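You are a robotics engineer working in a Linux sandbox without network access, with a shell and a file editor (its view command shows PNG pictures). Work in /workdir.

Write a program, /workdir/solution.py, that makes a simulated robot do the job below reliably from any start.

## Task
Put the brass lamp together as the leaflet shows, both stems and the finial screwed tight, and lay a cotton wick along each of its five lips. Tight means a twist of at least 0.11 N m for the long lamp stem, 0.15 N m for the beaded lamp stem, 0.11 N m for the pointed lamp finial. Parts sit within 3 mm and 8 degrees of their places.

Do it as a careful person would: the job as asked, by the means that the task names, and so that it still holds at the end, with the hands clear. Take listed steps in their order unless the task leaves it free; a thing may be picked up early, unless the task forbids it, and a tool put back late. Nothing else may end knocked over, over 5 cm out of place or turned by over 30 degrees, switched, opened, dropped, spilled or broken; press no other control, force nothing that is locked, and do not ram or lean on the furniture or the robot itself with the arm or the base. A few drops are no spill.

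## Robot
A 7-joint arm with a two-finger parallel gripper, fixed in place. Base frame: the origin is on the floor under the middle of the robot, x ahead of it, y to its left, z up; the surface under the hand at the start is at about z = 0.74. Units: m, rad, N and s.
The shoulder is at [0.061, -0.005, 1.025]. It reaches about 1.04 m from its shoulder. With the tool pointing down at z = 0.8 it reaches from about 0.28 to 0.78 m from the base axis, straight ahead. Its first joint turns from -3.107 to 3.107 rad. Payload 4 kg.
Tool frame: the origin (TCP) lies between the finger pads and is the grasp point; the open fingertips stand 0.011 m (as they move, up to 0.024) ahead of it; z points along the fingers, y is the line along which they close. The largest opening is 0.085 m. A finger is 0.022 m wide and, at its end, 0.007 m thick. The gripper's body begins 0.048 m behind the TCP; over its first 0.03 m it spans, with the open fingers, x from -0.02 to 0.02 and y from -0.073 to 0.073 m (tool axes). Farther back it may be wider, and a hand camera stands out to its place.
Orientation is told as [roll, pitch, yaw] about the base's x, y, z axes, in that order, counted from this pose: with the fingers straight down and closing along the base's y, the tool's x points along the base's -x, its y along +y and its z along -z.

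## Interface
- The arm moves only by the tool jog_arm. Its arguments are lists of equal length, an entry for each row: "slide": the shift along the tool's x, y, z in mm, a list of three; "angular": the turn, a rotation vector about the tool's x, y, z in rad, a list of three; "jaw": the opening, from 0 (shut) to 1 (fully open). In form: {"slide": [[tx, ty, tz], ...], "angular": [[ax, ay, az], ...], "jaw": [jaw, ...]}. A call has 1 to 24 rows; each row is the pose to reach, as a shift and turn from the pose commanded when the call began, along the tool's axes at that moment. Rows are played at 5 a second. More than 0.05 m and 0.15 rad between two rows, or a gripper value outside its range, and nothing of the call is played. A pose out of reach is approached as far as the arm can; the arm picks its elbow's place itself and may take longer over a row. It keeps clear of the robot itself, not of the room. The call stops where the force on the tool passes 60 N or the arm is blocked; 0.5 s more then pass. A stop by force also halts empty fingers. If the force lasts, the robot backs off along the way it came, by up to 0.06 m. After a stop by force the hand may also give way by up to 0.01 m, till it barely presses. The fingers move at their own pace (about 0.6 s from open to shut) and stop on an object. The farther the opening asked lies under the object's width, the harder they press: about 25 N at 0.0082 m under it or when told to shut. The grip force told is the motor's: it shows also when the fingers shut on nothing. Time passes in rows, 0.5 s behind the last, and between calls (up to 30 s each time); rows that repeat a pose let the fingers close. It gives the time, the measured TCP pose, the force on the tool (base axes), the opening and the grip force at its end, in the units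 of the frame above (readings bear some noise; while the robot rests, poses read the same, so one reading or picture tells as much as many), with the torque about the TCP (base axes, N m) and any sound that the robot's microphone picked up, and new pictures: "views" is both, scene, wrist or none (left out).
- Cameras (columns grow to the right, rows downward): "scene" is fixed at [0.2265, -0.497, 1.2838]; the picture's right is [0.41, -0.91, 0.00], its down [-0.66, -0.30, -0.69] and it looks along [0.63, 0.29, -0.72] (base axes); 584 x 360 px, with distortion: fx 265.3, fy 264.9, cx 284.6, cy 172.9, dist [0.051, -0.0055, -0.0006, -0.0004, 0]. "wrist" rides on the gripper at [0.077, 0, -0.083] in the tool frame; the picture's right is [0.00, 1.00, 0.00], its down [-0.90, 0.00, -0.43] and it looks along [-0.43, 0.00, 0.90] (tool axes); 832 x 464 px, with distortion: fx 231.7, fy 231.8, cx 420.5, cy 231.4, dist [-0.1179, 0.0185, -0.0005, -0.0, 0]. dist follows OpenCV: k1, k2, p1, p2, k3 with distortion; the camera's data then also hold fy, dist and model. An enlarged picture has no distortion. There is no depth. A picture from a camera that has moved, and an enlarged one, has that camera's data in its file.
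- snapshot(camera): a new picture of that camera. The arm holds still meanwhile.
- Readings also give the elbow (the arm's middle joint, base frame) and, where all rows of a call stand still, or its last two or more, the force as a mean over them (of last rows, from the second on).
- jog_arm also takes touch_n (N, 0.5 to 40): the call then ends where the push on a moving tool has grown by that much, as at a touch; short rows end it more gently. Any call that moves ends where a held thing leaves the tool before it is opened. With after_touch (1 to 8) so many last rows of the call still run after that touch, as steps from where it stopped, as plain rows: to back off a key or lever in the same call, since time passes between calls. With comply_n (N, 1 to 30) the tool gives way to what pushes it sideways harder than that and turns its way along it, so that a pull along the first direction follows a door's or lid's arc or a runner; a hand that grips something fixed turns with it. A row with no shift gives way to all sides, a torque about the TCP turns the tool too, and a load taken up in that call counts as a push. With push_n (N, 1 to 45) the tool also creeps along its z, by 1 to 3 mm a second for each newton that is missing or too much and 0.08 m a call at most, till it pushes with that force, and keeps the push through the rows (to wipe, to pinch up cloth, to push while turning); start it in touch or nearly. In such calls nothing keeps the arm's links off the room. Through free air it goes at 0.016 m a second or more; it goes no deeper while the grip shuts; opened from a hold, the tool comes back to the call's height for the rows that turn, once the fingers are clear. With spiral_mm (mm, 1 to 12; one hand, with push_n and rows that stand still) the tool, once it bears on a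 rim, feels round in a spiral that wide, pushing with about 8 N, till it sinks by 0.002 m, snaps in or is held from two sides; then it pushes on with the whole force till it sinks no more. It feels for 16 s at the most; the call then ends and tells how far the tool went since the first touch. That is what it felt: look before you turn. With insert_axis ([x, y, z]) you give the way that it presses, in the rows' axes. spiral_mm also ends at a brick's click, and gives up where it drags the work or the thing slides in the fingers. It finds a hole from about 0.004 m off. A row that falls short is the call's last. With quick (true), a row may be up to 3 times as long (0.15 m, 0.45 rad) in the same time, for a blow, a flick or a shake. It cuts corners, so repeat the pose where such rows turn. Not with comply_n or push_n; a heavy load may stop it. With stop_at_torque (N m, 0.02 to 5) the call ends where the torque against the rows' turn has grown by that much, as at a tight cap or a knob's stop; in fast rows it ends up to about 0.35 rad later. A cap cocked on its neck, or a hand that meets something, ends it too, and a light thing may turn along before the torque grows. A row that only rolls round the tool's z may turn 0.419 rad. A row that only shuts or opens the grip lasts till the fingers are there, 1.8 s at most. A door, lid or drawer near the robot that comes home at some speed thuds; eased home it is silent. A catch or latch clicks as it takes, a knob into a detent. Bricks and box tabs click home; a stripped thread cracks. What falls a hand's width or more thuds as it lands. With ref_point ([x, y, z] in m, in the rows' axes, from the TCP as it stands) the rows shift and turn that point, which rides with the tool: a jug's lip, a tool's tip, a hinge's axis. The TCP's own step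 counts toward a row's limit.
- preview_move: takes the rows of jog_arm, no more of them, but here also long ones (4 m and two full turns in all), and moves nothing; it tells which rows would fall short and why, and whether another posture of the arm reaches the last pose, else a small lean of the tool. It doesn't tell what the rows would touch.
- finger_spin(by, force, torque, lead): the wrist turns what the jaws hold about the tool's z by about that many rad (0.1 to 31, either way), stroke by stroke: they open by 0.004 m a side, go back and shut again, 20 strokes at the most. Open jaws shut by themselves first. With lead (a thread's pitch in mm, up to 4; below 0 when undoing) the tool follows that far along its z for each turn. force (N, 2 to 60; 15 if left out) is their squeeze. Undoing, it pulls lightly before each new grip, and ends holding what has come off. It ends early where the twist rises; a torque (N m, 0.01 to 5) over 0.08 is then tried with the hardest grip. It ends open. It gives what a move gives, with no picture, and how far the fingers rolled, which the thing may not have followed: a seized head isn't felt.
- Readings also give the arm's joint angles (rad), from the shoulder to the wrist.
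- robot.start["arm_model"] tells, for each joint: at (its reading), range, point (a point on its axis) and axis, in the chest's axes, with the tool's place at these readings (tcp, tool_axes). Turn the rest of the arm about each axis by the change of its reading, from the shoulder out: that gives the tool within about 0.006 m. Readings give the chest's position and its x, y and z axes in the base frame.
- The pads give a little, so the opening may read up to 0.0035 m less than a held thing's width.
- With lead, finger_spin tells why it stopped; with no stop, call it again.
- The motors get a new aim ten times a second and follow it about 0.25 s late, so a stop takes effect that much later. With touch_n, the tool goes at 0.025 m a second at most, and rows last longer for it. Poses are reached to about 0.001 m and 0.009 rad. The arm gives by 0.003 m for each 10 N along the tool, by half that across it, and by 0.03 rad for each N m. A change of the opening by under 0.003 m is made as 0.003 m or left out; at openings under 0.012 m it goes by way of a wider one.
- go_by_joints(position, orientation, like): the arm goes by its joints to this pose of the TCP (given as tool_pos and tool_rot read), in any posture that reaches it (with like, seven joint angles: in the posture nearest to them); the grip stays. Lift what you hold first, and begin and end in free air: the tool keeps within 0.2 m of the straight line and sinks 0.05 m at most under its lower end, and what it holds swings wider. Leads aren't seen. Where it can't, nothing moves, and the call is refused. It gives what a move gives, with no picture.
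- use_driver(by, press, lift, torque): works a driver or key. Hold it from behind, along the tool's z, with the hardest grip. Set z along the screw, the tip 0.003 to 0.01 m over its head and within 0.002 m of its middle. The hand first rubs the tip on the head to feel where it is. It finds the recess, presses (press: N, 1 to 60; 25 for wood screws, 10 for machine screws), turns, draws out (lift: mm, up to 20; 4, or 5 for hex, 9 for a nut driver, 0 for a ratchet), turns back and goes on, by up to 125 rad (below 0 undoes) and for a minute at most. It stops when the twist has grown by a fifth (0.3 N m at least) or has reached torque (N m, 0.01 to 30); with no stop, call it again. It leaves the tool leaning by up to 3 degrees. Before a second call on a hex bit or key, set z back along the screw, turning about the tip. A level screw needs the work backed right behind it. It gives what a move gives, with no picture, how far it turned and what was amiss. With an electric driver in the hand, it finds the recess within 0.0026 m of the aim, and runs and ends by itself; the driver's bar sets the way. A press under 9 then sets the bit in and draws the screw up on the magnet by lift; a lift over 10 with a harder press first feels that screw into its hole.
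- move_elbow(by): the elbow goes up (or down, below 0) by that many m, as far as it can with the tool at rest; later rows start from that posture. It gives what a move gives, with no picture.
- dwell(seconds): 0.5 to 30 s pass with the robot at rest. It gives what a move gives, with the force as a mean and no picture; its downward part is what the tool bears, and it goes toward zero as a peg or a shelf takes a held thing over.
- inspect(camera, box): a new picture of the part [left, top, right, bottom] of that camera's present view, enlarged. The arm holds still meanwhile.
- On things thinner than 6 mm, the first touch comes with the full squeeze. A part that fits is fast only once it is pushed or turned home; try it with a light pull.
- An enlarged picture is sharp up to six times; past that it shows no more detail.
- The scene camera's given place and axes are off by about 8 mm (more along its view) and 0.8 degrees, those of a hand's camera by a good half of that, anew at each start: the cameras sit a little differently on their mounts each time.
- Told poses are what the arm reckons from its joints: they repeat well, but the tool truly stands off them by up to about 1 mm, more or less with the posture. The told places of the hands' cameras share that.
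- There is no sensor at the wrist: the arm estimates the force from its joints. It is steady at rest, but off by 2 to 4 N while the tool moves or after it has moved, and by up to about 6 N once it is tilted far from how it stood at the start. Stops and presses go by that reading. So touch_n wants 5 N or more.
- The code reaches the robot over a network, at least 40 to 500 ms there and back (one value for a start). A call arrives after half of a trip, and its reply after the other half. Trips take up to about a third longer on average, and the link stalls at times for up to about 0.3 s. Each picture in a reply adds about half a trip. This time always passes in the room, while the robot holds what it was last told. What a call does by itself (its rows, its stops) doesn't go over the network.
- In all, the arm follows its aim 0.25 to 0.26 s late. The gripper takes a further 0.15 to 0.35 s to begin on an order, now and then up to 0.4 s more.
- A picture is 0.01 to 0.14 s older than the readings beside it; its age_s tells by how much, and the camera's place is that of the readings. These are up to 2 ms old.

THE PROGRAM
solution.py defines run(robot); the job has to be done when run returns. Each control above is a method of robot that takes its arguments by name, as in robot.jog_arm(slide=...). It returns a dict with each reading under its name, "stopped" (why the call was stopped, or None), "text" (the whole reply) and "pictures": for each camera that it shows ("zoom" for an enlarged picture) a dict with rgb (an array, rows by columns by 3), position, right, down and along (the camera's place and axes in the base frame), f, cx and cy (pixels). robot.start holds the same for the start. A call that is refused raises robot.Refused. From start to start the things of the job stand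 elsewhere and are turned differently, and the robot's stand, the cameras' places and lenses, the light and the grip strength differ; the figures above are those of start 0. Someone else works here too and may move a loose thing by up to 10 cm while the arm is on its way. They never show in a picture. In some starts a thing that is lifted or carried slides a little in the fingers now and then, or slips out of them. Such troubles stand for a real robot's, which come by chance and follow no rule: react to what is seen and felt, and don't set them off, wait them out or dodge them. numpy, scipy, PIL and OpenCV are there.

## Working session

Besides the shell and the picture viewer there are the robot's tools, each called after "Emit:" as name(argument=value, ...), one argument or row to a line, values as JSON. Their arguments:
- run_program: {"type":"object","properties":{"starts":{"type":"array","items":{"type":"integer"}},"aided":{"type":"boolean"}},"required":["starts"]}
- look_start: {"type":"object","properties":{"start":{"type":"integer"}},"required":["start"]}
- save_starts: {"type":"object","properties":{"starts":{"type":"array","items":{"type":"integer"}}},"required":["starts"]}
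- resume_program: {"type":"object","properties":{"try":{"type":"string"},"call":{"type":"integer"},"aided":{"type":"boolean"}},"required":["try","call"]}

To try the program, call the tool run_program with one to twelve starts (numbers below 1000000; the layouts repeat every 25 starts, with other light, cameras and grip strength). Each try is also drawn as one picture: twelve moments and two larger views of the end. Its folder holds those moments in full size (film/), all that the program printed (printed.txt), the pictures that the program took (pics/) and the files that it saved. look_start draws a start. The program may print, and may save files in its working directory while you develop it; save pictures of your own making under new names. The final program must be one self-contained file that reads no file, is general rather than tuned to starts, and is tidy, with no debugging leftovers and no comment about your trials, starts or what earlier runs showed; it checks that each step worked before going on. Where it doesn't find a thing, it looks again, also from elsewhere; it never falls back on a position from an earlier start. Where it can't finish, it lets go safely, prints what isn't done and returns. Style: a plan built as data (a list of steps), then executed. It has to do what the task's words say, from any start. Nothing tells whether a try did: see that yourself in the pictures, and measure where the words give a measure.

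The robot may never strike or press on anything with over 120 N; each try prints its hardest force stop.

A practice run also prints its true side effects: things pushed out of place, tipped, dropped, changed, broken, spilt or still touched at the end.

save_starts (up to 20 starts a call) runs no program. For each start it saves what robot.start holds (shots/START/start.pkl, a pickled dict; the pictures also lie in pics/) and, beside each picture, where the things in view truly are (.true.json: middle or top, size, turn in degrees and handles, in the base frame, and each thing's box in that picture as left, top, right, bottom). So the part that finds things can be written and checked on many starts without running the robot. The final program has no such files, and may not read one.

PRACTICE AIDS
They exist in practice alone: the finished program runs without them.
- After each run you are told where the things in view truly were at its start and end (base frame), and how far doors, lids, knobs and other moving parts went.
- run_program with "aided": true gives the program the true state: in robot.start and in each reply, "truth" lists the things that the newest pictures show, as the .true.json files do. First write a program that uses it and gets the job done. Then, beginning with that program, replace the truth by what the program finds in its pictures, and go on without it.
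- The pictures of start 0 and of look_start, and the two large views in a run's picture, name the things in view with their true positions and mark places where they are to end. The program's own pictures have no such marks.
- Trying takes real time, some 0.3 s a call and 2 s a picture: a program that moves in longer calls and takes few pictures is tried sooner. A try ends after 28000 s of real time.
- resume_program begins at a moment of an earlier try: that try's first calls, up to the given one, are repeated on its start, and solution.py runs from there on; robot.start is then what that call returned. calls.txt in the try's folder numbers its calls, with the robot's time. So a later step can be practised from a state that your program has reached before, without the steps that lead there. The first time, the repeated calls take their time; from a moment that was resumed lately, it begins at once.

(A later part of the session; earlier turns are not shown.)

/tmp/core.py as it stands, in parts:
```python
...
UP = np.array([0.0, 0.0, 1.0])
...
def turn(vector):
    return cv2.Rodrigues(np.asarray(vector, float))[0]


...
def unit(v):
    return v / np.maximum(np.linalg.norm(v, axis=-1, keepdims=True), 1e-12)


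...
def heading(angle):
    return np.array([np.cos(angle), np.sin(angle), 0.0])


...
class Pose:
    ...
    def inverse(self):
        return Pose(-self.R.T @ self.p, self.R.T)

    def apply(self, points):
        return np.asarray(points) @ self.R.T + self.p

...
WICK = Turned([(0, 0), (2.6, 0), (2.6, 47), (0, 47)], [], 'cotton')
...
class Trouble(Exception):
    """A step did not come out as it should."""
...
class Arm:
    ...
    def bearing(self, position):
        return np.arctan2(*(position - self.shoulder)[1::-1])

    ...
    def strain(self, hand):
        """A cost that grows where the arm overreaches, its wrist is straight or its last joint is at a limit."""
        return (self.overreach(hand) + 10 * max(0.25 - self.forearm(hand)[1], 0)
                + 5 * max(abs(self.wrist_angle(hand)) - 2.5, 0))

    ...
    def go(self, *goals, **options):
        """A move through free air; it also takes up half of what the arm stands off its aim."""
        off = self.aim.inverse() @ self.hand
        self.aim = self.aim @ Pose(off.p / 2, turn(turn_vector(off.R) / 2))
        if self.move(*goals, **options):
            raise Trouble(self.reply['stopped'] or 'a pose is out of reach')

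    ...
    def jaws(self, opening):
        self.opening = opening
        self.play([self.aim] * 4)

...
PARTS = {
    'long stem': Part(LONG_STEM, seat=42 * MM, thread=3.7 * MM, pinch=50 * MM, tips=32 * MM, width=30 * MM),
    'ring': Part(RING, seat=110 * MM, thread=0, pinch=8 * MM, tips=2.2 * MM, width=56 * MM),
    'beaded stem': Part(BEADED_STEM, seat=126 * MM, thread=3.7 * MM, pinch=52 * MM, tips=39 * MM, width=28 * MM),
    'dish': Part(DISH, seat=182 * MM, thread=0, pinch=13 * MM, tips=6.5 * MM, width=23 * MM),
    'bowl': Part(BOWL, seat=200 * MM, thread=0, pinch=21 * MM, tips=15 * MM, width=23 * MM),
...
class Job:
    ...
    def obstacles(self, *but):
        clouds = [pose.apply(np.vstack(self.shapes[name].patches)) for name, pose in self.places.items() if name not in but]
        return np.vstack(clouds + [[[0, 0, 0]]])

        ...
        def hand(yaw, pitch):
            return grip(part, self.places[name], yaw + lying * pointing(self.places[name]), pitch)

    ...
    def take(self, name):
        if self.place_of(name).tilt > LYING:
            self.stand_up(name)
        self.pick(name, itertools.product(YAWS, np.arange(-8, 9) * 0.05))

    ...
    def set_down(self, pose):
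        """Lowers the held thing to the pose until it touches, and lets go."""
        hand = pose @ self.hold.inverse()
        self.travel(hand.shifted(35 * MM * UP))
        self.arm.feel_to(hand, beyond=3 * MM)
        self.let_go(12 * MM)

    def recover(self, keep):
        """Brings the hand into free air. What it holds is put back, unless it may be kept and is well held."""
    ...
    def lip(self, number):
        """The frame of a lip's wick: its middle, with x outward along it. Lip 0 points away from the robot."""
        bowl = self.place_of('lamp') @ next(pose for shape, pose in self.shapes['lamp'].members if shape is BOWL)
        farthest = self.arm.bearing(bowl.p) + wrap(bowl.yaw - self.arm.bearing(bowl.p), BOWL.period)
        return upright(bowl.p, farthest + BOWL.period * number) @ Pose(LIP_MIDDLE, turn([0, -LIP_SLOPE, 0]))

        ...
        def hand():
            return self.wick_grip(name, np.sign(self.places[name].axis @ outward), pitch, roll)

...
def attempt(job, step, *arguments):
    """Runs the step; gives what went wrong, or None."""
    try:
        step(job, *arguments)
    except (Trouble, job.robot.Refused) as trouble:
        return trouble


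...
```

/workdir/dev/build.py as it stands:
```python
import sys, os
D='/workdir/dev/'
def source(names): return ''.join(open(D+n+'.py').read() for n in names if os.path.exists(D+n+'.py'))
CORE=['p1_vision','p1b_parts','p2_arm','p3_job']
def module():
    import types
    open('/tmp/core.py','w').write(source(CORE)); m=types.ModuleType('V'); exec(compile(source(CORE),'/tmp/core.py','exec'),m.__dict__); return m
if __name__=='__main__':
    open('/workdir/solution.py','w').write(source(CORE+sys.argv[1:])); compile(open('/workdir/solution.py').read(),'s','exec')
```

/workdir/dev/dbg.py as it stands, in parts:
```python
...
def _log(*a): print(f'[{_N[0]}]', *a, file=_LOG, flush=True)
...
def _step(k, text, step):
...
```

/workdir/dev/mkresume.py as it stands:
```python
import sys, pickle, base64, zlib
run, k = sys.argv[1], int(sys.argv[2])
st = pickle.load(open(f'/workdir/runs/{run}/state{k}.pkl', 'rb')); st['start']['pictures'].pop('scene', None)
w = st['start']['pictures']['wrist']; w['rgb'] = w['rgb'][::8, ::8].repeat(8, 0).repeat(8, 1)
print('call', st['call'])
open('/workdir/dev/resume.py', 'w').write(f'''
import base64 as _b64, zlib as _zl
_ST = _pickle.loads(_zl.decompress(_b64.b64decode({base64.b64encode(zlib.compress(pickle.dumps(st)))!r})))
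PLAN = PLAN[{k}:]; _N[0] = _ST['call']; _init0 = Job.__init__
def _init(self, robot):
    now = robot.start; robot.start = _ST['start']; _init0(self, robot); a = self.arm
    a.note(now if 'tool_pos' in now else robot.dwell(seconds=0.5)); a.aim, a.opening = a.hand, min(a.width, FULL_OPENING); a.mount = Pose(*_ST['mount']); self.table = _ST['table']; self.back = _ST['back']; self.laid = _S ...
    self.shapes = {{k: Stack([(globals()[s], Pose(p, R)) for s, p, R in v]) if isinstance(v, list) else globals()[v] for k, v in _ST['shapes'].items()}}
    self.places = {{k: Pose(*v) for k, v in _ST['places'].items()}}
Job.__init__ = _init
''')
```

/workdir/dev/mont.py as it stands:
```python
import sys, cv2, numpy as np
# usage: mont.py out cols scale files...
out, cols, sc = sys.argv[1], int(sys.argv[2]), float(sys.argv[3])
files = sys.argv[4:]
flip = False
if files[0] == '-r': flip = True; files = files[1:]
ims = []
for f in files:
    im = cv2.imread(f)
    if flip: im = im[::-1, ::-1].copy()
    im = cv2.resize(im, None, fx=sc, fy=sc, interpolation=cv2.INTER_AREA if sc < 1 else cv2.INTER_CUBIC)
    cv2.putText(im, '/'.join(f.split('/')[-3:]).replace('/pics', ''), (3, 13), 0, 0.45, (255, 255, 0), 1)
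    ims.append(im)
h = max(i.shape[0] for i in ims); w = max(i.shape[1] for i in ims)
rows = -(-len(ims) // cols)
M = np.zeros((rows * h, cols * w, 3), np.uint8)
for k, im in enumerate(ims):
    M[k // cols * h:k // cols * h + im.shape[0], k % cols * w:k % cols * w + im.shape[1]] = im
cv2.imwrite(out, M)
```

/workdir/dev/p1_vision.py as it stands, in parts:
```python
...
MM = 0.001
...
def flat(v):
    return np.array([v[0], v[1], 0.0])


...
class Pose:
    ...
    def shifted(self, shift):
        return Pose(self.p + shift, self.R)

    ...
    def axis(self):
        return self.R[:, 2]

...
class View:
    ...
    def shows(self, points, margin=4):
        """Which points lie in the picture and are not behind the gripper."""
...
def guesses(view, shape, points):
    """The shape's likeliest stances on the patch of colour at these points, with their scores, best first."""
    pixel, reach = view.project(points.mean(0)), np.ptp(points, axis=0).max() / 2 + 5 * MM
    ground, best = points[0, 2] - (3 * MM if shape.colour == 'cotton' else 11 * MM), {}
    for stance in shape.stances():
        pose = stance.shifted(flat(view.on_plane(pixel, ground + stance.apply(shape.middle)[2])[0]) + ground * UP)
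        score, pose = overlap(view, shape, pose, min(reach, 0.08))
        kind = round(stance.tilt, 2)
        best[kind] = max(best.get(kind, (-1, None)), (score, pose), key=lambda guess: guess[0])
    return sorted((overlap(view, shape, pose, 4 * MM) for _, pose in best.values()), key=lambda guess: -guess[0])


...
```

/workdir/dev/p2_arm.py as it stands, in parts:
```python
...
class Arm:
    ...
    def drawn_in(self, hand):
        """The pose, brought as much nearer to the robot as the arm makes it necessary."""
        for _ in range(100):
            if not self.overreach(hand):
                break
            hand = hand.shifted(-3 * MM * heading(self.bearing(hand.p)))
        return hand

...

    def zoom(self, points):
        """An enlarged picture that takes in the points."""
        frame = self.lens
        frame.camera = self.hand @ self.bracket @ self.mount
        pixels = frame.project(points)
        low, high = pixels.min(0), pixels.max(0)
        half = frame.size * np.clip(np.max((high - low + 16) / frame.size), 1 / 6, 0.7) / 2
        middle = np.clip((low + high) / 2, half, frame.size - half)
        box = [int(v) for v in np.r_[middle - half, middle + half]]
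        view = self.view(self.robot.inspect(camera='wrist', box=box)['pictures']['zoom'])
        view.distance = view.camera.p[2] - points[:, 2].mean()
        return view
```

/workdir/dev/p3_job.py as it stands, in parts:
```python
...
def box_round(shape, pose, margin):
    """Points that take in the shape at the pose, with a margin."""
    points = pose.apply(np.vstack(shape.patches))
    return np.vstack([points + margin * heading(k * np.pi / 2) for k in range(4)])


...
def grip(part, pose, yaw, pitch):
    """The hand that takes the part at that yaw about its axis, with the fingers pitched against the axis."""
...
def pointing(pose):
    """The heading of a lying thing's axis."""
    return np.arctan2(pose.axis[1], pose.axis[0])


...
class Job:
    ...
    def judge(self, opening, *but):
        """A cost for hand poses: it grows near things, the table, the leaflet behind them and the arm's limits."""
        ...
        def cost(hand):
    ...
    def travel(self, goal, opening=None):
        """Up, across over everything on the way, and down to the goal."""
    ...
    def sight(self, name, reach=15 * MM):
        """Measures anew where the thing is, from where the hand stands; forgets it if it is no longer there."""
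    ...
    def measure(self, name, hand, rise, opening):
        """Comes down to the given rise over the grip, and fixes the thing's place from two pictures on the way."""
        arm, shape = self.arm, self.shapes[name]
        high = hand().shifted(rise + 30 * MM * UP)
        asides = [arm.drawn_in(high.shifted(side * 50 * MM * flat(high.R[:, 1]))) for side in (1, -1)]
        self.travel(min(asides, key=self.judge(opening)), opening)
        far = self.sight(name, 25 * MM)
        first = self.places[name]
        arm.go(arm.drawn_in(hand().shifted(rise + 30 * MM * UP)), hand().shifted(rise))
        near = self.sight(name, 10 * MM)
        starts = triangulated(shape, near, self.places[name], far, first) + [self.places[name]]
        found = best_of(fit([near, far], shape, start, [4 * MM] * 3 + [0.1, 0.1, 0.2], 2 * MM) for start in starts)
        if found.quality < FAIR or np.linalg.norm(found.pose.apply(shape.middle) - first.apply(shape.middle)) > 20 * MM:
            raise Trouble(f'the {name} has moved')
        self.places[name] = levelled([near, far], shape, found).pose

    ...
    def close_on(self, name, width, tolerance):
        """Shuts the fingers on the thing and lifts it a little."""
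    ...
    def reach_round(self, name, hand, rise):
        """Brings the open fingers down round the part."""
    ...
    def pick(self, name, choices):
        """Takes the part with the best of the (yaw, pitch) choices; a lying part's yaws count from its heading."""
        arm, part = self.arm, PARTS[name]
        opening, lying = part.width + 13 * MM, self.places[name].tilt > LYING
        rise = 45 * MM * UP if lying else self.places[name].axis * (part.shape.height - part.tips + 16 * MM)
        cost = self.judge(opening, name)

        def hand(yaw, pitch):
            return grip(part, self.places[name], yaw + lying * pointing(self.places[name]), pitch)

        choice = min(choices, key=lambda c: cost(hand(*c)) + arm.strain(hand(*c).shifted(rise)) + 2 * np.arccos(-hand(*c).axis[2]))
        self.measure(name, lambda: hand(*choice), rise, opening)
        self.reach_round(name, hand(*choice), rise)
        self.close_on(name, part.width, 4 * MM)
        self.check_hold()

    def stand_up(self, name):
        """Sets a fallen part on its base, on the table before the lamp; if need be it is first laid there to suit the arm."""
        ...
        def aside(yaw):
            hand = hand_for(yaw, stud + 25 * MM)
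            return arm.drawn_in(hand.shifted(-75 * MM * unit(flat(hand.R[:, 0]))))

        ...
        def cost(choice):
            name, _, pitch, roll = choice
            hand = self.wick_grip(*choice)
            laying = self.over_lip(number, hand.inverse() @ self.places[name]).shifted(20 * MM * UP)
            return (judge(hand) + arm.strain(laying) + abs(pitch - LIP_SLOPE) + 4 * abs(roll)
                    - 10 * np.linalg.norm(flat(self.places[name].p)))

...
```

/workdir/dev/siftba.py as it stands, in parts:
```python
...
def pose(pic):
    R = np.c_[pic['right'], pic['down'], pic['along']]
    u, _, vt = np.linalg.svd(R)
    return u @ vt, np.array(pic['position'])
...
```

```bash
cd /workdir; cat >> dev/dbg.py <<'E'
_lg0 = Job.let_go
def _lg(self, gap):
    if self.held.startswith('wick') and self.arm.hand.p[2] > 0.95:
        n = min(range(5), key=lambda n: np.linalg.norm(self.lip(n).p - self.arm.hand.p)); rel = self.lip(n).inverse() @ self.arm.hand @ self.hold
        _log('RELEASE', n, rel.apply(WICK.middle) * 1000, rel.axis * 57.3, 'roll %.1f' % (57.3 * self.arm.hand.R[2, 1]))
    _lg0(self, gap)
Job.let_go = _lg
E
grep -E "left the|no longer|MOVED" runs/0[12]*/dbg.txt | grep -v TROUBLE | sed -E "s/ +/ /g; s/runs.//; s/.dbg.txt//; s/'wrist_force.*//" | cut -c1-190 | head -50
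```

```text
021_start4:[87] jog_arm STOP stopped in row 6: the held thing left the tool; the commanded pose is {'t': 251.9, 'tool_pos': [0.5616, 0.4377, 0.7968], 
021_start6:[111] MOVED round drip dish [ 547. -274. 757.] [ 596. -318. 757.] tilt 0 hand [ 523.5 -318.7 825.7]
022_start4:[144] MOVED round drip dish [568. -47. 757.] [584. -21. 757.] tilt 0 hand [ 555.7 -102.4 825.7]
022_start4:[284] jog_arm STOP stopped in row 4: the held thing left the tool; the commanded pose is {'t': 900.7, 'tool_pos': [0.6522, -0.1412, 0.9309], 
022_start5:[189] jog_arm STOP stopped in row 6: the held thing left the tool; the commanded pose is {'t': 542.1, 'tool_pos': [0.5808, -0.1256, 0.8069], 
022_start5:[221] jog_arm STOP stopped in row 16: the held thing left the tool; the commanded pose is {'t': 594.9, 'tool_pos': [0.5809, -0.1257, 0.8177], 
023_start0:[27] MOVED pointed lamp finial [536. 99. 867.] [537. 99. 777.] tilt 0 hand [653.5 61.4 903.9]
023_start0:[40] MOVED long lamp stem [655. 112. 880.] [655. 111. 790.] tilt 0 hand [484. 240.2 824.4]
023_start0:[71] MOVED beaded lamp stem [643. 221. 891.] [642. 222. 798.] tilt 0 hand [ 430.7 -263.5 834.4]
023_start11:[27] MOVED pointed lamp finial [543. 79. 753.] [480. 75. 753.] tilt 92 hand [568.3 201. 836.3]
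023_start11:[59] jog_arm STOP stopped in row 6: the held thing left the tool; the commanded pose is {'t': 106.4, 'tool_pos': [0.6159, 0.2952, 0.7955], 
023_start11:[59] skip ring stopped in row 6: the held thing left the tool; the commanded pose is now the measured one
023_start11:[69] jog_arm STOP stopped in row 6: the held thing left the tool; the commanded pose is {'t': 126.0, 'tool_pos': [0.7336, 0.2755, 0.8363], 
023_start11:[69] skip beaded stem stopped in row 6: the held thing left the tool; the commanded pose is now the measured one
023_start11:[71] MOVED beaded lamp stem [719. 268. 858.] [720. 269. 798.] tilt 0 hand [ 558.6 -228.5 835. ]
023_start2:[82] MOVED beaded lamp stem [457. 70. 754.] [565. 98. 14.] tilt 91 hand [647.9 238.2 931.4]
023_start2:[83] MOVED beaded lamp stem [565. 98. 14.] [576. 79. 14.] tilt 91 hand [648. 238.7 931.7]
023_start2:[84] MOVED beaded lamp stem [576. 79. 14.] [589. 58. 14.] tilt 91 hand [647.4 238.8 991.4]
023_start3:[27] MOVED pointed lamp finial [533. 143. 867.] [533. 144. 777.] tilt 0 hand [660.8 115.5 899.7]
023_start3:[41] MOVED long lamp stem [651. 164. 879.] [649. 165. 790.] tilt 0 hand [472.1 278.2 819.9]
023_start3:[74] MOVED pointed lamp finial [536. 147. 777.] [492. 141. 758.] tilt 86 hand [ 614. 181.7 1043.3]
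023_start3:[75] MOVED beaded lamp stem [557. 206. 758.] [571. 218. 758.] tilt 91 hand [ 614. 181.7 1043.3]
023_start8:[28] MOVED pointed lamp finial [592. 130. 866.] [592. 132. 777.] tilt 0 hand [671.6 169.5 897.4]
023_start8:[44] MOVED long lamp stem [710. 136. 879.] [710. 135. 790.] tilt 0 hand [546.4 272.5 820.6]
023_start8:[58] MOVED lamp ring [585. 239. 839.] [674. 286. 903.] tilt 0 hand [672.6 284.1 915. ]
023_start8:[60] MOVED lamp ring [674. 286. 904.] [706. 245. 875.] tilt 0 hand [704.2 243.3 886.2]
023_start8:[66] MOVED lamp ring [705. 245. 875.] [706. 245. 808.] tilt 0 hand [704.3 243.3 819.3]
023_start8:[67] MOVED lamp ring [706. 245. 808.] [705. 245. 867.] tilt 0 hand [703.9 243.3 878.4]
023_start8:[68] MOVED lamp ring [705. 245. 867.] [ 555. -200. 820.] tilt 1 hand [ 553.2 -200. 831.7]
023_start8:[70] MOVED lamp ring [ 556. -200. 820.] [ 540. -247. 790.] tilt 1 hand [ 537.5 -247.5 801.1]
023_start8:[72] MOVED lamp ring [ 540. -247. 790.] [ 539. -248. 849.] tilt 1 hand [ 536.4 -248. 860.7]
023_start8:[73] MOVED lamp ring [ 539. -248. 849.] [ 666. -249. 828.] tilt 1 hand [ 664.3 -248.6 839.8]
023_start8:[75] MOVED lamp ring [ 666. -249. 828.] [ 712. -223. 798.] tilt 1 hand [ 710.8 -222.1 809.5]
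023_start8:[77] MOVED lamp ring [ 712. -223. 798.] [ 712. -223. 858.] tilt 1 hand [ 710.8 -222.2 869. ]
023_start9:[61] MOVED lamp stem tray [606. 155. 746.] [614. 162. 746.] tilt 0 hand [542.5 205.1 763.8]
023_start9:[66] MOVED pointed lamp finial [434. 61. 753.] [408. 18. 753.] tilt 91 hand [ 460.5 182. 1004.4]
024_start11:[247] jog_arm STOP stopped in row 19: the held thing left the tool; the commanded pose is {'t': 792.7, 'tool_pos': [0.6296, -0.187, 1.0829], 
024_start11:[260] jog_arm STOP stopped in row 15: the held thing left the tool; the commanded pose is {'t': 819.6, 'tool_pos': [0.6014, -0.1093, 1.084], 
024_start11:[361] jog_arm STOP stopped in row 3: the held thing left the tool; the commanded pose is {'t': 1018.9, 'tool_pos': [0.6008, -0.1523, 0.7911], 
024_start11:[392] END ['lay a wick along lip 1: stopped in row 19: the held thing left the tool; the commanded pose is now the measured one', 'lay a wick along lip 1: stopped in row 15: the 
024_start6:[254] jog_arm STOP stopped in row 21: the held thing left the tool; the commanded pose is {'t': 778.0, 'tool_pos': [0.6367, -0.2639, 1.0843], 
024_start6:[344] jog_arm STOP stopped in row 5: the held thing left the tool; the commanded pose is {'t': 931.0, 'tool_pos': [0.6077, -0.2506, 0.9453], 
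024_start6:[378] END ['lay a wick along lip 2: stopped in row 21: the held thing left the tool; the commanded pose is now the measured one', 'lay a wick along lip 5: stopped in row 5: the he
024_start7:[247] jog_arm STOP stopped in row 5: the held thing left the tool; the commanded pose is {'t': 782.3, 'tool_pos': [0.6053, -0.2148, 0.9784], 
024_start7:[340] END ['lay a wick along lip 2: stopped in row 5: the held thing left the tool; the commanded pose is now the measured one']
024_start8:[316] jog_arm STOP stopped in row 3: the held thing left the tool; the commanded pose is {'t': 948.3, 'tool_pos': [0.6984, -0.0621, 0.9825], 
024_start8:[720] END ['lay a wick along lip 4: stopped in row 3: the held thing left the tool; the commanded pose is now the measured one', 'lay a wick along lip 5: not found: wick 5', 'lay 
024_start9:[264] jog_arm STOP stopped in row 5: the held thing left the tool; the commanded pose is {'t': 748.4, 'tool_pos': [0.6089, -0.3421, 0.9308], 
024_start9:[316] jog_arm STOP stopped in row 5: the held thing left the tool; the commanded pose is {'t': 836.5, 'tool_pos': [0.6526, -0.343, 0.94], 
024_start9:[328] jog_arm STOP stopped in row 5: the held thing left the tool; the commanded pose is {'t': 856.5, 'tool_pos': [0.5068, -0.367, 0.9485], 
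```

```bash
cd /workdir; cat > dev/topple.py <<'E'

import random as _rnd
_HOMES = {}
def _topple(job, name, k):
    arm = job.arm
    if not job.held: job.take(name)
    home = _HOMES.setdefault(name, job.home); _rnd.seed(int(arm.hand.p[0] * 1e5) + k); u = _rnd.uniform
    for _ in range(200):
        lean = 0.45 * heading(u(0, 6.28)); hand = Pose(home.p + [u(-0.02, 0.02), u(-0.02, 0.02), 0.015], turn(lean) @ job.home.R) @ job.hold.inverse()
        if arm.strain(hand) == 0: break
    arm.go(hand, pace=0.01); arm.jaws(0.085); job.held = None; job.robot.dwell(seconds=3)
    job.recover(False); job.places = {'lamp': job.places['lamp']}
    for a in range(3):
        t = attempt(job, Job.survey, *PARTS)
        if t is None: break
    _log('RESULT toppled', name, t, *((job.places[name].p * 1000, job.places[name].axis) if name in job.places else ()))
    for a in range(4):
        t = attempt(job, Job.take, name)
        if t is None: break
        _log('   retry', t); attempt(job, Job.recover, False)
    _log('RESULT', name, 'FAIL' if t else f'ok{a}')
    if t: raise Trouble('failed')
    job.set_down(Pose(home.p, turn((u(-0.3, 0.3) + arm.bearing(home.p) - arm.bearing(job.home.p)) * UP) @ job.home.R))
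PLAN = [(f'{n}{k}', _step(20 + k, f'{n}{k}', _topple), (n, k)) for k, n in enumerate(['finial', 'long stem', 'beaded stem'] * 2)]
ATTEMPTS = 1
E
python3 dev/mkresume.py 024_start10 2; python3 dev/build.py dbg resume topple
```

```text
call 32
```

Emit:
resume_program(
  try="024_start10",
  call=32,
  aided=true,
)

```text
start 10: the program ran to its end; ended at 485 s after 266 calls; force stops 0; side effects: none; picture: runs/036_start10/film.png
truly, at the start (base frame, m): lamp foot middle [0.584, -0.045, 0.765], turned -90.0 degrees; lamp ring middle [0.536, 0.224, 0.752], turned 86.0 degrees; round drip dish middle [0.544, -0.261, 0.757], turned -84.0 degrees; star oil bowl middle [0.661, -0.225, 0.761], turned -88.0 degrees; cotton wick middle [0.514, -0.359, 0.76], turned -88.0 degrees; cotton wick middle [0.56, -0.357, 0.76], turned -88.0 degrees; cotton wick middle [0.606, -0.355, 0.76], turned -88.0 degrees; cotton wick middle [0.652, -0.354, 0.76], turned -88.0 degrees; cotton wick middle [0.698, -0.352, 0.76], turned -88.0 degrees; long lamp stem middle [0.648, 0.106, 0.79], turned 86.0 degrees; beaded lamp stem middle [0.656, 0.216, 0.798], turned 86.0 degrees; pointed lamp finial middle [0.528, 0.114, 0.777], turned 86.0 degrees; lamp stem tray middle [0.592, 0.165, 0.746], turned -94.0 degrees; blue napkin middle [0.592, 0.419, 0.754], its own corners [[0.614, 0.45, 0.741], [0.668, 0.398, 0.742], [0.64, 0.367, 0.749], [0.5, 0.501, 0.741]], 33% lying open
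truly, at the end (base frame, m): lamp foot middle [0.584, -0.045, 0.765], turned -90.0 degrees; lamp ring middle [0.536, 0.224, 0.752], turned 86.0 degrees; round drip dish middle [0.544, -0.261, 0.757], turned -84.0 degrees; star oil bowl middle [0.661, -0.225, 0.761], turned -88.0 degrees; cotton wick middle [0.514, -0.359, 0.76], turned -88.0 degrees; cotton wick middle [0.56, -0.357, 0.76], turned -88.0 degrees; cotton wick middle [0.606, -0.355, 0.76], turned -88.0 degrees; cotton wick middle [0.652, -0.354, 0.76], turned -88.0 degrees; cotton wick middle [0.698, -0.352, 0.76], turned -88.0 degrees; long lamp stem middle [0.648, 0.106, 0.79], turned 75.0 degrees; beaded lamp stem middle [0.656, 0.216, 0.798], turned 66.0 degrees; pointed lamp finial middle [0.528, 0.114, 0.777], turned 46.0 degrees; lamp stem tray middle [0.592, 0.165, 0.746], turned -94.0 degrees; blue napkin middle [0.592, 0.419, 0.754], its own corners [[0.614, 0.45, 0.741], [0.668, 0.398, 0.742], [0.64, 0.367, 0.749], [0.5, 0.501, 0.741]], 33% lying open; lamp leaflet middle [0.871, -0.145, 0.873], turned -88.0 degrees
0 troubles;
```

```bash
cd /workdir; grep -E "RESULT|retry|TROUBLE|REACH" runs/036_start10/dbg.txt | sed -E 's/ +/ /g' | cut -c1-200
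```

```text
[63] RESULT toppled finial None [544.73 133.03 743.87] [-0. -0. 1.]
[74] RESULT finial ok0
[104] RESULT toppled long stem None [658.36 116.55 740.09] [ 0. -0. 1.]
[115] RESULT long stem ok0
[143] RESULT toppled beaded stem None [638.27 236.62 741.98] [ 0. -0. 1.]
[154] RESULT beaded stem ok0
[182] RESULT toppled finial None [540.09 116.63 743.43] [-0. -0. 1.]
[196] RESULT finial ok0
[236] RESULT toppled long stem None [661.85 89.85 739.81] [ 0. -0. 1.]
[252] RESULT long stem ok0
[282] RESULT toppled beaded stem None [668.8 220.28 741.7 ] [ 0. -0. 1.]
[294] RESULT beaded stem ok0
```

```bash
cd /workdir; sed -i 's/lean = 0.45 \*/lean = 0.85 */; s/0.02), 0.015\]/0.02), 0.02]/' dev/topple.py; python3 dev/build.py dbg resume topple
```

```text
(no output)
```

Emit:
resume_program(
  try="024_start10",
  call=32,
  aided=true,
)

```text
start 10: the program ran to its end; ended at 370 s after 274 calls; force stops 0; side effects: none; picture: runs/037_start10/film.png
truly, at the start (base frame, m): lamp foot middle [0.584, -0.045, 0.765], turned -90.0 degrees; lamp ring middle [0.536, 0.224, 0.752], turned 86.0 degrees; round drip dish middle [0.544, -0.261, 0.757], turned -84.0 degrees; star oil bowl middle [0.661, -0.225, 0.761], turned -88.0 degrees; cotton wick middle [0.514, -0.359, 0.76], turned -88.0 degrees; cotton wick middle [0.56, -0.357, 0.76], turned -88.0 degrees; cotton wick middle [0.606, -0.355, 0.76], turned -88.0 degrees; cotton wick middle [0.652, -0.354, 0.76], turned -88.0 degrees; cotton wick middle [0.698, -0.352, 0.76], turned -88.0 degrees; long lamp stem middle [0.648, 0.106, 0.79], turned 86.0 degrees; beaded lamp stem middle [0.656, 0.216, 0.798], turned 86.0 degrees; pointed lamp finial middle [0.528, 0.114, 0.777], turned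 86.0 degrees; lamp stem tray middle [0.592, 0.165, 0.746], turned -94.0 degrees; blue napkin middle [0.592, 0.419, 0.754], its own corners [[0.614, 0.45, 0.741], [0.668, 0.398, 0.742], [0.64, 0.367, 0.749], [0.5, 0.501, 0.741]], 33% lying open
truly, at the end (base frame, m): lamp foot middle [0.584, -0.045, 0.765], turned -90.0 degrees; lamp ring middle [0.536, 0.224, 0.752], turned 86.0 degrees; round drip dish middle [0.544, -0.261, 0.757], turned -84.0 degrees; star oil bowl middle [0.661, -0.225, 0.761], turned -88.0 degrees; cotton wick middle [0.514, -0.359, 0.76], turned -88.0 degrees; cotton wick middle [0.56, -0.357, 0.76], turned -88.0 degrees; cotton wick middle [0.606, -0.355, 0.76], turned -88.0 degrees; cotton wick middle [0.652, -0.354, 0.76], turned -88.0 degrees; cotton wick middle [0.698, -0.352, 0.76], turned -88.0 degrees; long lamp stem middle [0.395, 0.063, 0.755], turned -35.0 degrees; beaded lamp stem middle [0.656, 0.216, 0.798], turned 86.0 degrees; pointed lamp finial middle [0.53, 0.115, 0.777], turned 87.0 degrees; blue napkin middle [0.592, 0.419, 0.754], its own corners [[0.614, 0.45, 0.741], [0.668, 0.398, 0.742], [0.64, 0.367, 0.749], [0.5, 0.501, 0.741]], 33% lying open; lamp stem tray middle [0.592, 0.165, 0.746], turned -94.0 degrees
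2 troubles; Not done: long stem1; beaded stem2; finial3; long stem4; beaded stem5
```

```bash
cd /workdir; grep -E "RESULT|retry|TROUBLE|REACH" runs/037_start10/dbg.txt | sed -E 's/ +/ /g' | cut -c1-200
```

```text
[68] RESULT toppled finial None [508.43 94.98 743.35] [-0. -0. 1.]
[79] RESULT finial ok0
[115] RESULT toppled long stem None [626.86 66.85 766.84] [ 0.33 -0.92 -0.23]
[133] TROUBLE sight the long stem is not where it was
[133] TROUBLE measure the long stem is not where it was
[133] retry the long stem is not where it was
[190] retry not found: long stem
[247] retry not found: long stem
[304] retry not found: long stem
[305] RESULT long stem FAIL
[305] TROUBLE long stem1 failed
```

```bash
cd /workdir; sed -n '/\[115\] RESULT/,/\[190\]/p' runs/037_start10/dbg.txt | sed -E 's/ +/ /g' | cut -c1-170; cd runs/037_start10; ls d1[1-5]*.jpg | tr '\n' ' '
```

```text
[115] RESULT toppled long stem None [626.86 66.85 766.84] [ 0.33 -0.92 -0.23]
[117] sight LONG_STEM q0.67 n195 x8 [626.16 67.07 767.19] tilt 104.6 stem [-0.42 1.95 -3.3 ] 101
[119] sight LONG_STEM q0.67 n218 x8 [626.44 66.12 767.54] tilt 101.7 stem [-0.74 0.21 -0.73] 101
[119] measure LONG_STEM q0.64 n417 x3 [626.44 66.14 767.47] tilt 101.5 stem [-0.72 0.2 -0.66] 101
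[123] jaws 0.0 -> 29.6 [638.5 36.3 775.2]
[124] INHAND long lamp stem [13.25 -0.65 16.23] tilt 101 by [0. 0. 0.] z 804 dt 0.0
[125] check_hold LONG_STEM q0.68 n197 x14 [626.14 65.7 796.72] tilt 101.9 stem [-1.19 -0.23 -0.73] 101
[125] hold [-31.7 0.39 7.42] axis [56.04 0.2 11.94] w 0.0296
[128] jog_arm STOP stopped in row 21: the force on the tool changed by as much as was ask {'t': 199.5, 'tool_pos': [0.3793, 0.0545, 0.7748], 'wrist_force': [1.9, -0.1, -4
[129] jaws 41.6 -> 42.0 [379.3 54.5 774.8]
[133] TROUBLE sight the long stem is not where it was
[133] sight LONG_STEM q0.00 n0 x8 [359.65 29.72 767.06] tilt 101.5 stem [-6.98 1.44 2.97] 93
[133] TROUBLE measure the long stem is not where it was
[133] retry the long stem is not where it was
[139] identify LONG_STEM q0.13 n159 x8 [ 627.21 -194.76 777.84] tilt 116.5 bowl [-35.23 -10.66 -3.61] 0
[142] identify LONG_STEM q0.28 n193 x8 [408.94 78.38 754.08] tilt 88.9 stem [-17.14 -18.18 -0.03] 93
[156] identify LONG_STEM q0.16 n162 x8 [ 586.59 -242.89 769.9 ] tilt 101.8 dish [-1.01 28.33 3.57] 0
[157] identify LONG_STEM q0.31 n177 x12 [409. 78.49 754.67] tilt 88.5 stem [-16.31 -18.76 0.87] 93
[162] identify LONG_STEM q0.22 n171 x8 [ 554.62 -225.05 772.38] tilt 107.4 dish [ 1.23 -6.67 1.66] 0
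[163] identify LONG_STEM q0.25 n164 x8 [410.49 79.45 757.33] tilt 93.9 stem [-16.13 -16.47 -0.81] 93
[167] identify LONG_STEM q0.25 n169 x8 [411.93 77.95 759.47] tilt 90.4 stem [-14.59 -18.21 4.14] 93
[169] identify LONG_STEM q0.19 n190 x8 [ 701.7 -215.27 757.94] tilt 87.5 bowl [ 15.82 -28.61 -1.06] 0
[171] identify LONG_STEM q0.17 n190 x8 [ 505.04 -242.71 776.23] tilt 114.2 dish [ 1.76 27.42 0.47] 0
[177] identify LONG_STEM q0.22 n192 x8 [410.05 77.88 754.89] tilt 89.7 stem [-16.01 -18.71 0.09] 93
[183] identify LONG_STEM q0.23 n226 x8 [409.38 79.48 755.12] tilt 91.3 stem [-18.12 -15.7 -0.9 ] 93
[189] identify LONG_STEM q0.08 n170 x8 [ 575.81 -233.63 776.86] tilt 115.9 dish [-9.32 28.3 -0.16] 0
[190] identify LONG_STEM q0.28 n185 x8 [405.53 83.34 758.72] tilt 90.1 stem [-14.75 -17.79 3.66] 93
d115_identify.jpg d117_sight.jpg d119_measure.jpg d119_sight.jpg d125_check_hold.jpg d133_sight.jpg d139_identify.jpg d142_identify.jpg d156_identify.jpg d157_identify.jpg 
```

```bash
cd /workdir/runs/037_start10; python3 ../../dev/mont.py /tmp/a.png 3 0.5 d119_measure.jpg d125_check_hold.jpg d133_sight.jpg d142_identify.jpg d157_identify.jpg d177_identify.jpg
```

```text
(no output)
```

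View /tmp/a.png

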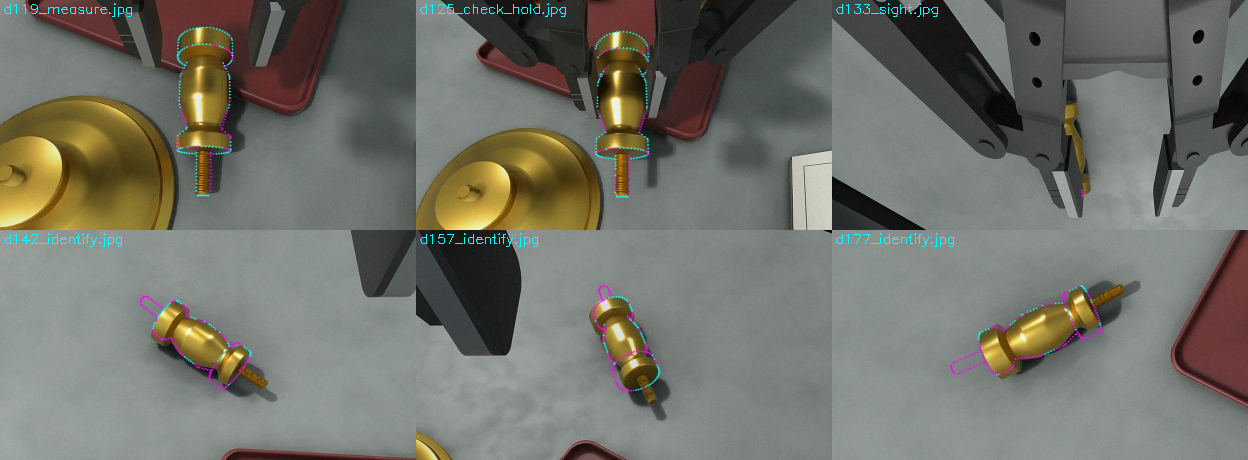

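```bash
cd /workdir; python3 - <<'E'
s=open('dev/p1_vision.py').read()
s=s.replace("""3 * MM if shape.colour == 'cotton' else 11 * MM), {}
""","""3 * MM if shape.colour == 'cotton' else 11 * MM), {}
    lengthwise = np.linalg.svd(points - points.mean(0), full_matrices=False)[2][0] * (shape.colour == 'brass')
""").replace("kind = round(stance.tilt, 2)\n","kind = round(stance.tilt, 2), stance.axis @ lengthwise > 0.01\n")
open('dev/p1_vision.py','w').write(s)
s=open('dev/p2_arm.py').read()
s=s.replace('''    def zoom(self, points):
        """An enlarged picture that takes in the points."""
        frame = self.lens
        frame.camera = self.hand @ self.bracket @ self.mount
        pixels''','''    def framing(self, hand, opening):
        """The hand camera as it would stand at that pose."""
        frame = copy.copy(self.lens)
        frame.camera, frame.hand, frame.width = hand @ self.bracket @ self.mount, hand, opening
        return frame

    def zoom(self, points):
        """An enlarged picture that takes in the points."""
        frame = self.framing(self.hand, self.width)
        pixels''')
open('dev/p2_arm.py','w').write(s)
s=open('dev/p3_job.py').read()
old=s[s.index("        high = hand().shifted(rise + 30 * MM * UP)\n"):s.index("        far = self.sight(name, 25 * MM)")]
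new='''        high, cost, points = hand().shifted(rise + 30 * MM * UP), self.judge(opening), box_round(shape, self.places[name], 4 * MM)
        asides = [arm.drawn_in(high.shifted(flat(high.R @ [back, side, 0]) * MM)) for side in (50, -50) for back in (0, -30)]
        self.travel(min(asides, key=lambda aside: cost(aside) - 5 * arm.framing(aside, opening).shows(points).mean()
                        + 20 * np.linalg.norm(aside.p - high.p)), opening)
'''
s=s.replace(old,new)
old=s[s.index("        rise = 45 * MM * UP if lying else"):s.index("        self.close_on(name, part.width, 4 * MM)")]
new='''        cost = self.judge(opening, name)

        def hand(yaw, pitch):
            return grip(part, self.places[name], yaw + lying * pointing(self.places[name]), pitch)

        def rise(*choice):
            return -55 * MM * hand(*choice).axis if lying else self.places[name].axis * (part.shape.height - part.tips + 16 * MM)

        choice = min(choices, key=lambda c: cost(hand(*c)) + arm.strain(hand(*c).shifted(rise(*c))) + 2 * np.arccos(-hand(*c).axis[2]))
        self.measure(name, lambda: hand(*choice), rise(*choice), opening)
        self.reach_round(name, hand(*choice), rise(*choice))
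'''
s=s.replace(old,new)
open('dev/p3_job.py','w').write(s)
E
sed -i "s/for k, n in enumerate(\['finial', 'long stem', 'beaded stem'\] \* 2)/for k, n in enumerate(['long stem', 'beaded stem', 'finial'] * 2)/; s/lean = 0.85 \*/lean = (1.1 if name == 'finial' else 0.85) */" dev/topple.py; python3 dev/build.py dbg resume topple
```

```text
(no output)
```

Emit:
resume_program(
  try="024_start10",
  call=32,
  aided=true,
)

```text
start 10: the program ran to its end; ended at 586 s after 485 calls; force stops 0; side effects: none; picture: runs/038_start10/film.png
truly, at the start (base frame, m): lamp foot middle [0.584, -0.045, 0.765], turned -90.0 degrees; lamp ring middle [0.536, 0.224, 0.752], turned 86.0 degrees; round drip dish middle [0.544, -0.261, 0.757], turned -84.0 degrees; star oil bowl middle [0.661, -0.225, 0.761], turned -88.0 degrees; cotton wick middle [0.514, -0.359, 0.76], turned -88.0 degrees; cotton wick middle [0.56, -0.357, 0.76], turned -88.0 degrees; cotton wick middle [0.606, -0.355, 0.76], turned -88.0 degrees; cotton wick middle [0.652, -0.354, 0.76], turned -88.0 degrees; cotton wick middle [0.698, -0.352, 0.76], turned -88.0 degrees; long lamp stem middle [0.648, 0.106, 0.79], turned 86.0 degrees; beaded lamp stem middle [0.656, 0.216, 0.798], turned 86.0 degrees; pointed lamp finial middle [0.528, 0.114, 0.777], turned 86.0 degrees; lamp stem tray middle [0.592, 0.165, 0.746], turned -94.0 degrees; blue napkin middle [0.592, 0.419, 0.754], its own corners [[0.614, 0.45, 0.741], [0.668, 0.398, 0.742], [0.64, 0.367, 0.749], [0.5, 0.501, 0.741]], 33% lying open
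truly, at the end (base frame, m): lamp foot middle [0.584, -0.045, 0.765], turned -90.0 degrees; lamp ring middle [0.536, 0.224, 0.752], turned 86.0 degrees; round drip dish middle [0.544, -0.261, 0.757], turned -84.0 degrees; star oil bowl middle [0.661, -0.225, 0.761], turned -88.0 degrees; cotton wick middle [0.514, -0.359, 0.76], turned -88.0 degrees; cotton wick middle [0.56, -0.357, 0.76], turned -88.0 degrees; cotton wick middle [0.606, -0.355, 0.76], turned -88.0 degrees; cotton wick middle [0.652, -0.354, 0.76], turned -88.0 degrees; cotton wick middle [0.698, -0.352, 0.76], turned -88.0 degrees; long lamp stem middle [0.649, 0.106, 0.79], turned 51.0 degrees; beaded lamp stem middle [0.656, 0.165, 0.783], turned 56.0 degrees; pointed lamp finial middle [0.529, 0.114, 0.777], turned 86.0 degrees; blue napkin middle [0.592, 0.419, 0.754], its own corners [[0.614, 0.45, 0.741], [0.668, 0.398, 0.742], [0.64, 0.367, 0.749], [0.5, 0.501, 0.741]], 33% lying open; lamp stem tray middle [0.592, 0.165, 0.746], turned -94.0 degrees
2 troubles; Not done: beaded stem1; finial2; long stem3; beaded stem4; finial5
```

```bash
cd /workdir; grep -E "RESULT|retry|TROUBLE|REACH" runs/038_start10/dbg.txt | sed -E 's/ +/ /g' | cut -c1-200
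```

```text
[62] RESULT toppled long stem None [646.01 106.17 759.83] [-0.23 -0.97 0.03]
[115] RESULT long stem ok0
[297] RESULT toppled beaded stem not found: beaded stem
[350] retry not found: beaded stem
[405] retry not found: beaded stem
[460] retry not found: beaded stem
[515] retry not found: beaded stem
[516] RESULT beaded stem FAIL
[516] TROUBLE beaded stem1 failed
```

```bash
cd /workdir; sed -n '/\[62\] RESULT/,/\[175\]/p' runs/038_start10/dbg.txt | grep -vE "identify (RING|DISH|BOWL|FINIAL|LAMP)" | sed -E 's/ +/ /g' | cut -c1-150 | tail -45; cd runs/038_start10; python3 ../../dev/mont.py /tmp/a.png 3 0.5 $(grep -E "identify BEADED.* stem" dbg.txt | sed -E 's/^\[([0-9]+)\].*/\1/' | awk '$1>130' | head -6 | awk '{printf "d%03d_identify.jpg ", $1}')
```

```text
[179] identify BEADED_STEM q0.31 n222 x16 [659.12 164.71 774.09] tilt 115.2 stem [ -4.82 47.67 -31.83] 59
[182] identify BEADED_STEM q0.11 n235 x8 [664.85 149.17 773.49] tilt 113.4 stem [ 2.14 -4.21 -37.87] 0
[196] identify BEADED_STEM q0.34 n224 x21 [654.36 164.92 773.91] tilt 114.8 stem [ -3.84 48.67 -31.64] 59
[206] identify BEADED_STEM q0.26 n160 x20 [652.37 168.99 775.06] tilt 115.7 stem [ -3.53 52.41 -31.28] 59
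[210] identify BEADED_STEM q0.27 n281 x20 [648.53 103.16 747.25] tilt 2.9 stem [-0. -5.57 10.93] 0
[227] identify BEADED_STEM q0.12 n282 x5 [ 524.52 -244.98 737.95] tilt 2.5 dish [-21.24 17.6 34.64] 0
[233] identify BEADED_STEM q0.29 n221 x16 [659.12 164.49 774.52] tilt 115.2 stem [ -4.71 47.48 -31.39] 59
[236] identify BEADED_STEM q0.14 n231 x8 [665.33 148.61 774.49] tilt 114.3 stem [ 2.59 -4.4 -37.66] 0
[249] identify BEADED_STEM q0.35 n223 x21 [654.11 164.66 773.94] tilt 114.7 stem [ -4.15 48.46 -31.49] 59
[259] identify BEADED_STEM q0.25 n159 x20 [652.14 168.95 774.56] tilt 115.3 stem [ -3.31 52.55 -31.4 ] 59
[263] identify BEADED_STEM q0.23 n226 x20 [652.48 127.66 763.15] tilt 91.9 stem [ 3.31 -32.05 -28.66] 0
[280] identify BEADED_STEM q0.11 n283 x5 [ 524.61 -237.94 746.4 ] tilt 0.0 dish [-19.39 23.06 43.15] 0
[286] identify BEADED_STEM q0.31 n278 x16 [651.89 215.87 747.81] tilt 63.6 stem [ 3.19 3.28 -11.28] 59
[289] identify BEADED_STEM q0.09 n237 x8 [665.68 150.14 773.44] tilt 112.9 stem [ 3.45 -3.59 -37.46] 0
[297] RESULT toppled beaded stem not found: beaded stem
[302] identify BEADED_STEM q0.33 n221 x21 [653.85 164.91 773.25] tilt 114.5 stem [ -4.44 48.76 -32.06] 59
[312] identify BEADED_STEM q0.28 n160 x20 [651.97 168.93 774.81] tilt 115.7 stem [ -3.93 52.37 -31.48] 59
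[316] identify BEADED_STEM q0.26 n241 x20 [656.79 155.08 754.67] tilt 91.4 stem [ -3.73 43.62 -29.68] 59
[333] identify BEADED_STEM q0.12 n280 x4 [ 522.06 -243.42 738.39] tilt 3.5 dish [-21.41 20.78 35.04] 0
[339] identify BEADED_STEM q0.29 n222 x16 [659.05 164.47 774.73] tilt 115.5 stem [ -4.77 47.35 -31.4 ] 59
[342] identify BEADED_STEM q0.11 n227 x8 [664.9 148.5 774.78] tilt 114.7 stem [ 2.02 -4.31 -37.7 ] 0
[350] retry not found: beaded stem
[356] identify BEADED_STEM q0.35 n222 x21 [654.05 164.83 773.99] tilt 114.6 stem [ -4.29 48.66 -31.35] 59
[366] identify BEADED_STEM q0.31 n159 x20 [652.23 168.99 774.92] tilt 115.7 stem [ -3.88 52.42 -31.39] 59
[370] identify BEADED_STEM q0.28 n278 x21 [648.7 101.72 747.5 ] tilt 1.4 stem [-0.22 -2.96 11.23] 0
[387] identify BEADED_STEM q0.11 n284 x5 [ 524.22 -240.82 742.7 ] tilt 0.7 dish [-20.46 20.13 39.45] 0
[393] identify BEADED_STEM q0.35 n221 x21 [659.11 164.65 774.25] tilt 114.7 stem [ -4.71 47.84 -31.25] 59
[396] identify BEADED_STEM q0.13 n230 x8 [665.33 149.06 774.32] tilt 114.4 stem [ 2.78 -3.98 -37.88] 0
[405] retry not found: beaded stem
[411] identify BEADED_STEM q0.35 n222 x21 [654.14 165.08 773.68] tilt 114.6 stem [ -4.11 48.89 -31.71] 59
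[421] identify BEADED_STEM q0.26 n160 x20 [652.5 167.88 774.5 ] tilt 115.2 stem [ -3.37 51.51 -31.4 ] 59
[425] identify BEADED_STEM q0.26 n281 x21 [649.17 105.75 747.74] tilt 2.0 stem [-0.15 -2.09 11.46] 0
[448] identify BEADED_STEM q0.29 n222 x16 [659.17 164.77 774.28] tilt 115.0 stem [ -4.86 47.83 -31.4 ] 59
[451] identify BEADED_STEM q0.12 n224 x8 [665.1 148.76 774.61] tilt 114.7 stem [ 2.38 -4.12 -37.83] 0
[460] retry not found: beaded stem
[466] identify BEADED_STEM q0.35 n222 x21 [654.34 164.67 774.03] tilt 114.6 stem [ -4.01 48.48 -31.34] 59
[476] identify BEADED_STEM q0.27 n160 x20 [652.33 169.27 774.74] tilt 115.7 stem [ -3.61 52.71 -31.54] 59
[480] identify BEADED_STEM q0.31 n277 x21 [648.69 101.61 747.21] tilt 1.5 stem [-0.2 -3. 10.94] 0
[497] identify BEADED_STEM q0.11 n281 x5 [ 525.08 -240.18 742.15] tilt 2.0 dish [-19.89 22.46 38.87] 0
[503] identify BEADED_STEM q0.35 n278 x21 [651.56 216.13 748.24] tilt 64.8 stem [ 4.12 3.25 -11.9 ] 59
[506] identify BEADED_STEM q0.14 n211 x8 [667.96 202.63 756.13] tilt 80.0 stem [ 12.64 -15.3 -17.56] 59
[515] retry not found: beaded stem
[516] RESULT beaded stem FAIL
[516] TROUBLE beaded stem1 failed
[517] END ['beaded stem1: failed', 'Not done: beaded stem1; finial2; long stem3; beaded stem4; finial5']
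```

View /tmp/a.png

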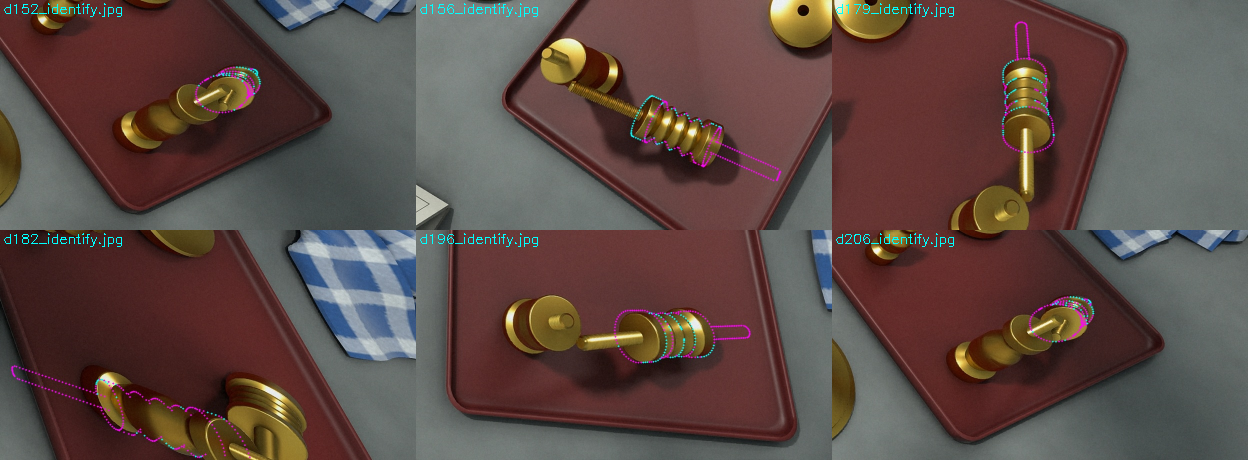

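```bash
cd /workdir; python3 - <<'E'
s=open('dev/topple.py').read()
s=s.replace("if arm.strain(hand) == 0: break","d = unit(np.cross(lean, UP)); tips = [home.p + d * r for r in (0.06, 0.12)]\n        if arm.strain(hand) == 0 and cKDTree(job.obstacles()[:, :2]).query([t[:2] for t in tips])[0].min() > 0.045: break")
s=s.replace("['long stem', 'beaded stem', 'finial'] * 2","['beaded stem', 'finial', 'long stem'] * 2").replace("    if t: raise Trouble('failed')","    if t: return").replace("for a in range(3):","for a in range(1):").replace("for a in range(4):","for a in range(3):")
s=s.replace("    if not job.held: job.take(name)","    if not job.held and attempt(job, Job.take, name): return")
open('dev/topple.py','w').write(s)
E
python3 dev/build.py dbg resume topple
```

```text
(no output)
```

Emit:
resume_program(
  try="024_start10",
  call=32,
  aided=true,
)

```text
start 10: the program ran to its end; ended at 592 s after 314 calls; force stops 0; side effects: none; picture: runs/039_start10/film.png
truly, at the start (base frame, m): lamp foot middle [0.584, -0.045, 0.765], turned -90.0 degrees; lamp ring middle [0.536, 0.224, 0.752], turned 86.0 degrees; round drip dish middle [0.544, -0.261, 0.757], turned -84.0 degrees; star oil bowl middle [0.661, -0.225, 0.761], turned -88.0 degrees; cotton wick middle [0.514, -0.359, 0.76], turned -88.0 degrees; cotton wick middle [0.56, -0.357, 0.76], turned -88.0 degrees; cotton wick middle [0.606, -0.355, 0.76], turned -88.0 degrees; cotton wick middle [0.652, -0.354, 0.76], turned -88.0 degrees; cotton wick middle [0.698, -0.352, 0.76], turned -88.0 degrees; long lamp stem middle [0.648, 0.106, 0.79], turned 86.0 degrees; beaded lamp stem middle [0.656, 0.216, 0.798], turned 86.0 degrees; pointed lamp finial middle [0.528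, 0.114, 0.777], turned 86.0 degrees; lamp stem tray middle [0.592, 0.165, 0.746], turned -94.0 degrees; blue napkin middle [0.592, 0.419, 0.754], its own corners [[0.614, 0.45, 0.741], [0.668, 0.398, 0.742], [0.64, 0.367, 0.749], [0.5, 0.501, 0.741]], 33% lying open
truly, at the end (base frame, m): lamp foot middle [0.584, -0.045, 0.765], turned -90.0 degrees; lamp ring middle [0.531, 0.247, 0.752], turned 81.0 degrees; round drip dish middle [0.544, -0.261, 0.757], turned -84.0 degrees; star oil bowl middle [0.661, -0.225, 0.761], turned -88.0 degrees; cotton wick middle [0.514, -0.359, 0.76], turned -88.0 degrees; cotton wick middle [0.56, -0.357, 0.76], turned -88.0 degrees; cotton wick middle [0.606, -0.355, 0.76], turned -88.0 degrees; cotton wick middle [0.652, -0.354, 0.76], turned -88.0 degrees; cotton wick middle [0.698, -0.352, 0.76], turned -88.0 degrees; long lamp stem middle [0.654, 0.088, 0.76], turned 38.0 degrees; beaded lamp stem middle [0.573, 0.265, 0.758], turned 49.0 degrees; pointed lamp finial middle [0.374, -0.053, 0.753], turned -42.0 degrees; lamp stem tray middle [0.582, 0.183, 0.746], turned -99.0 degrees; wick board middle [0.603, -0.277, 0.749], turned -88.0 degrees
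0 troubles;
```

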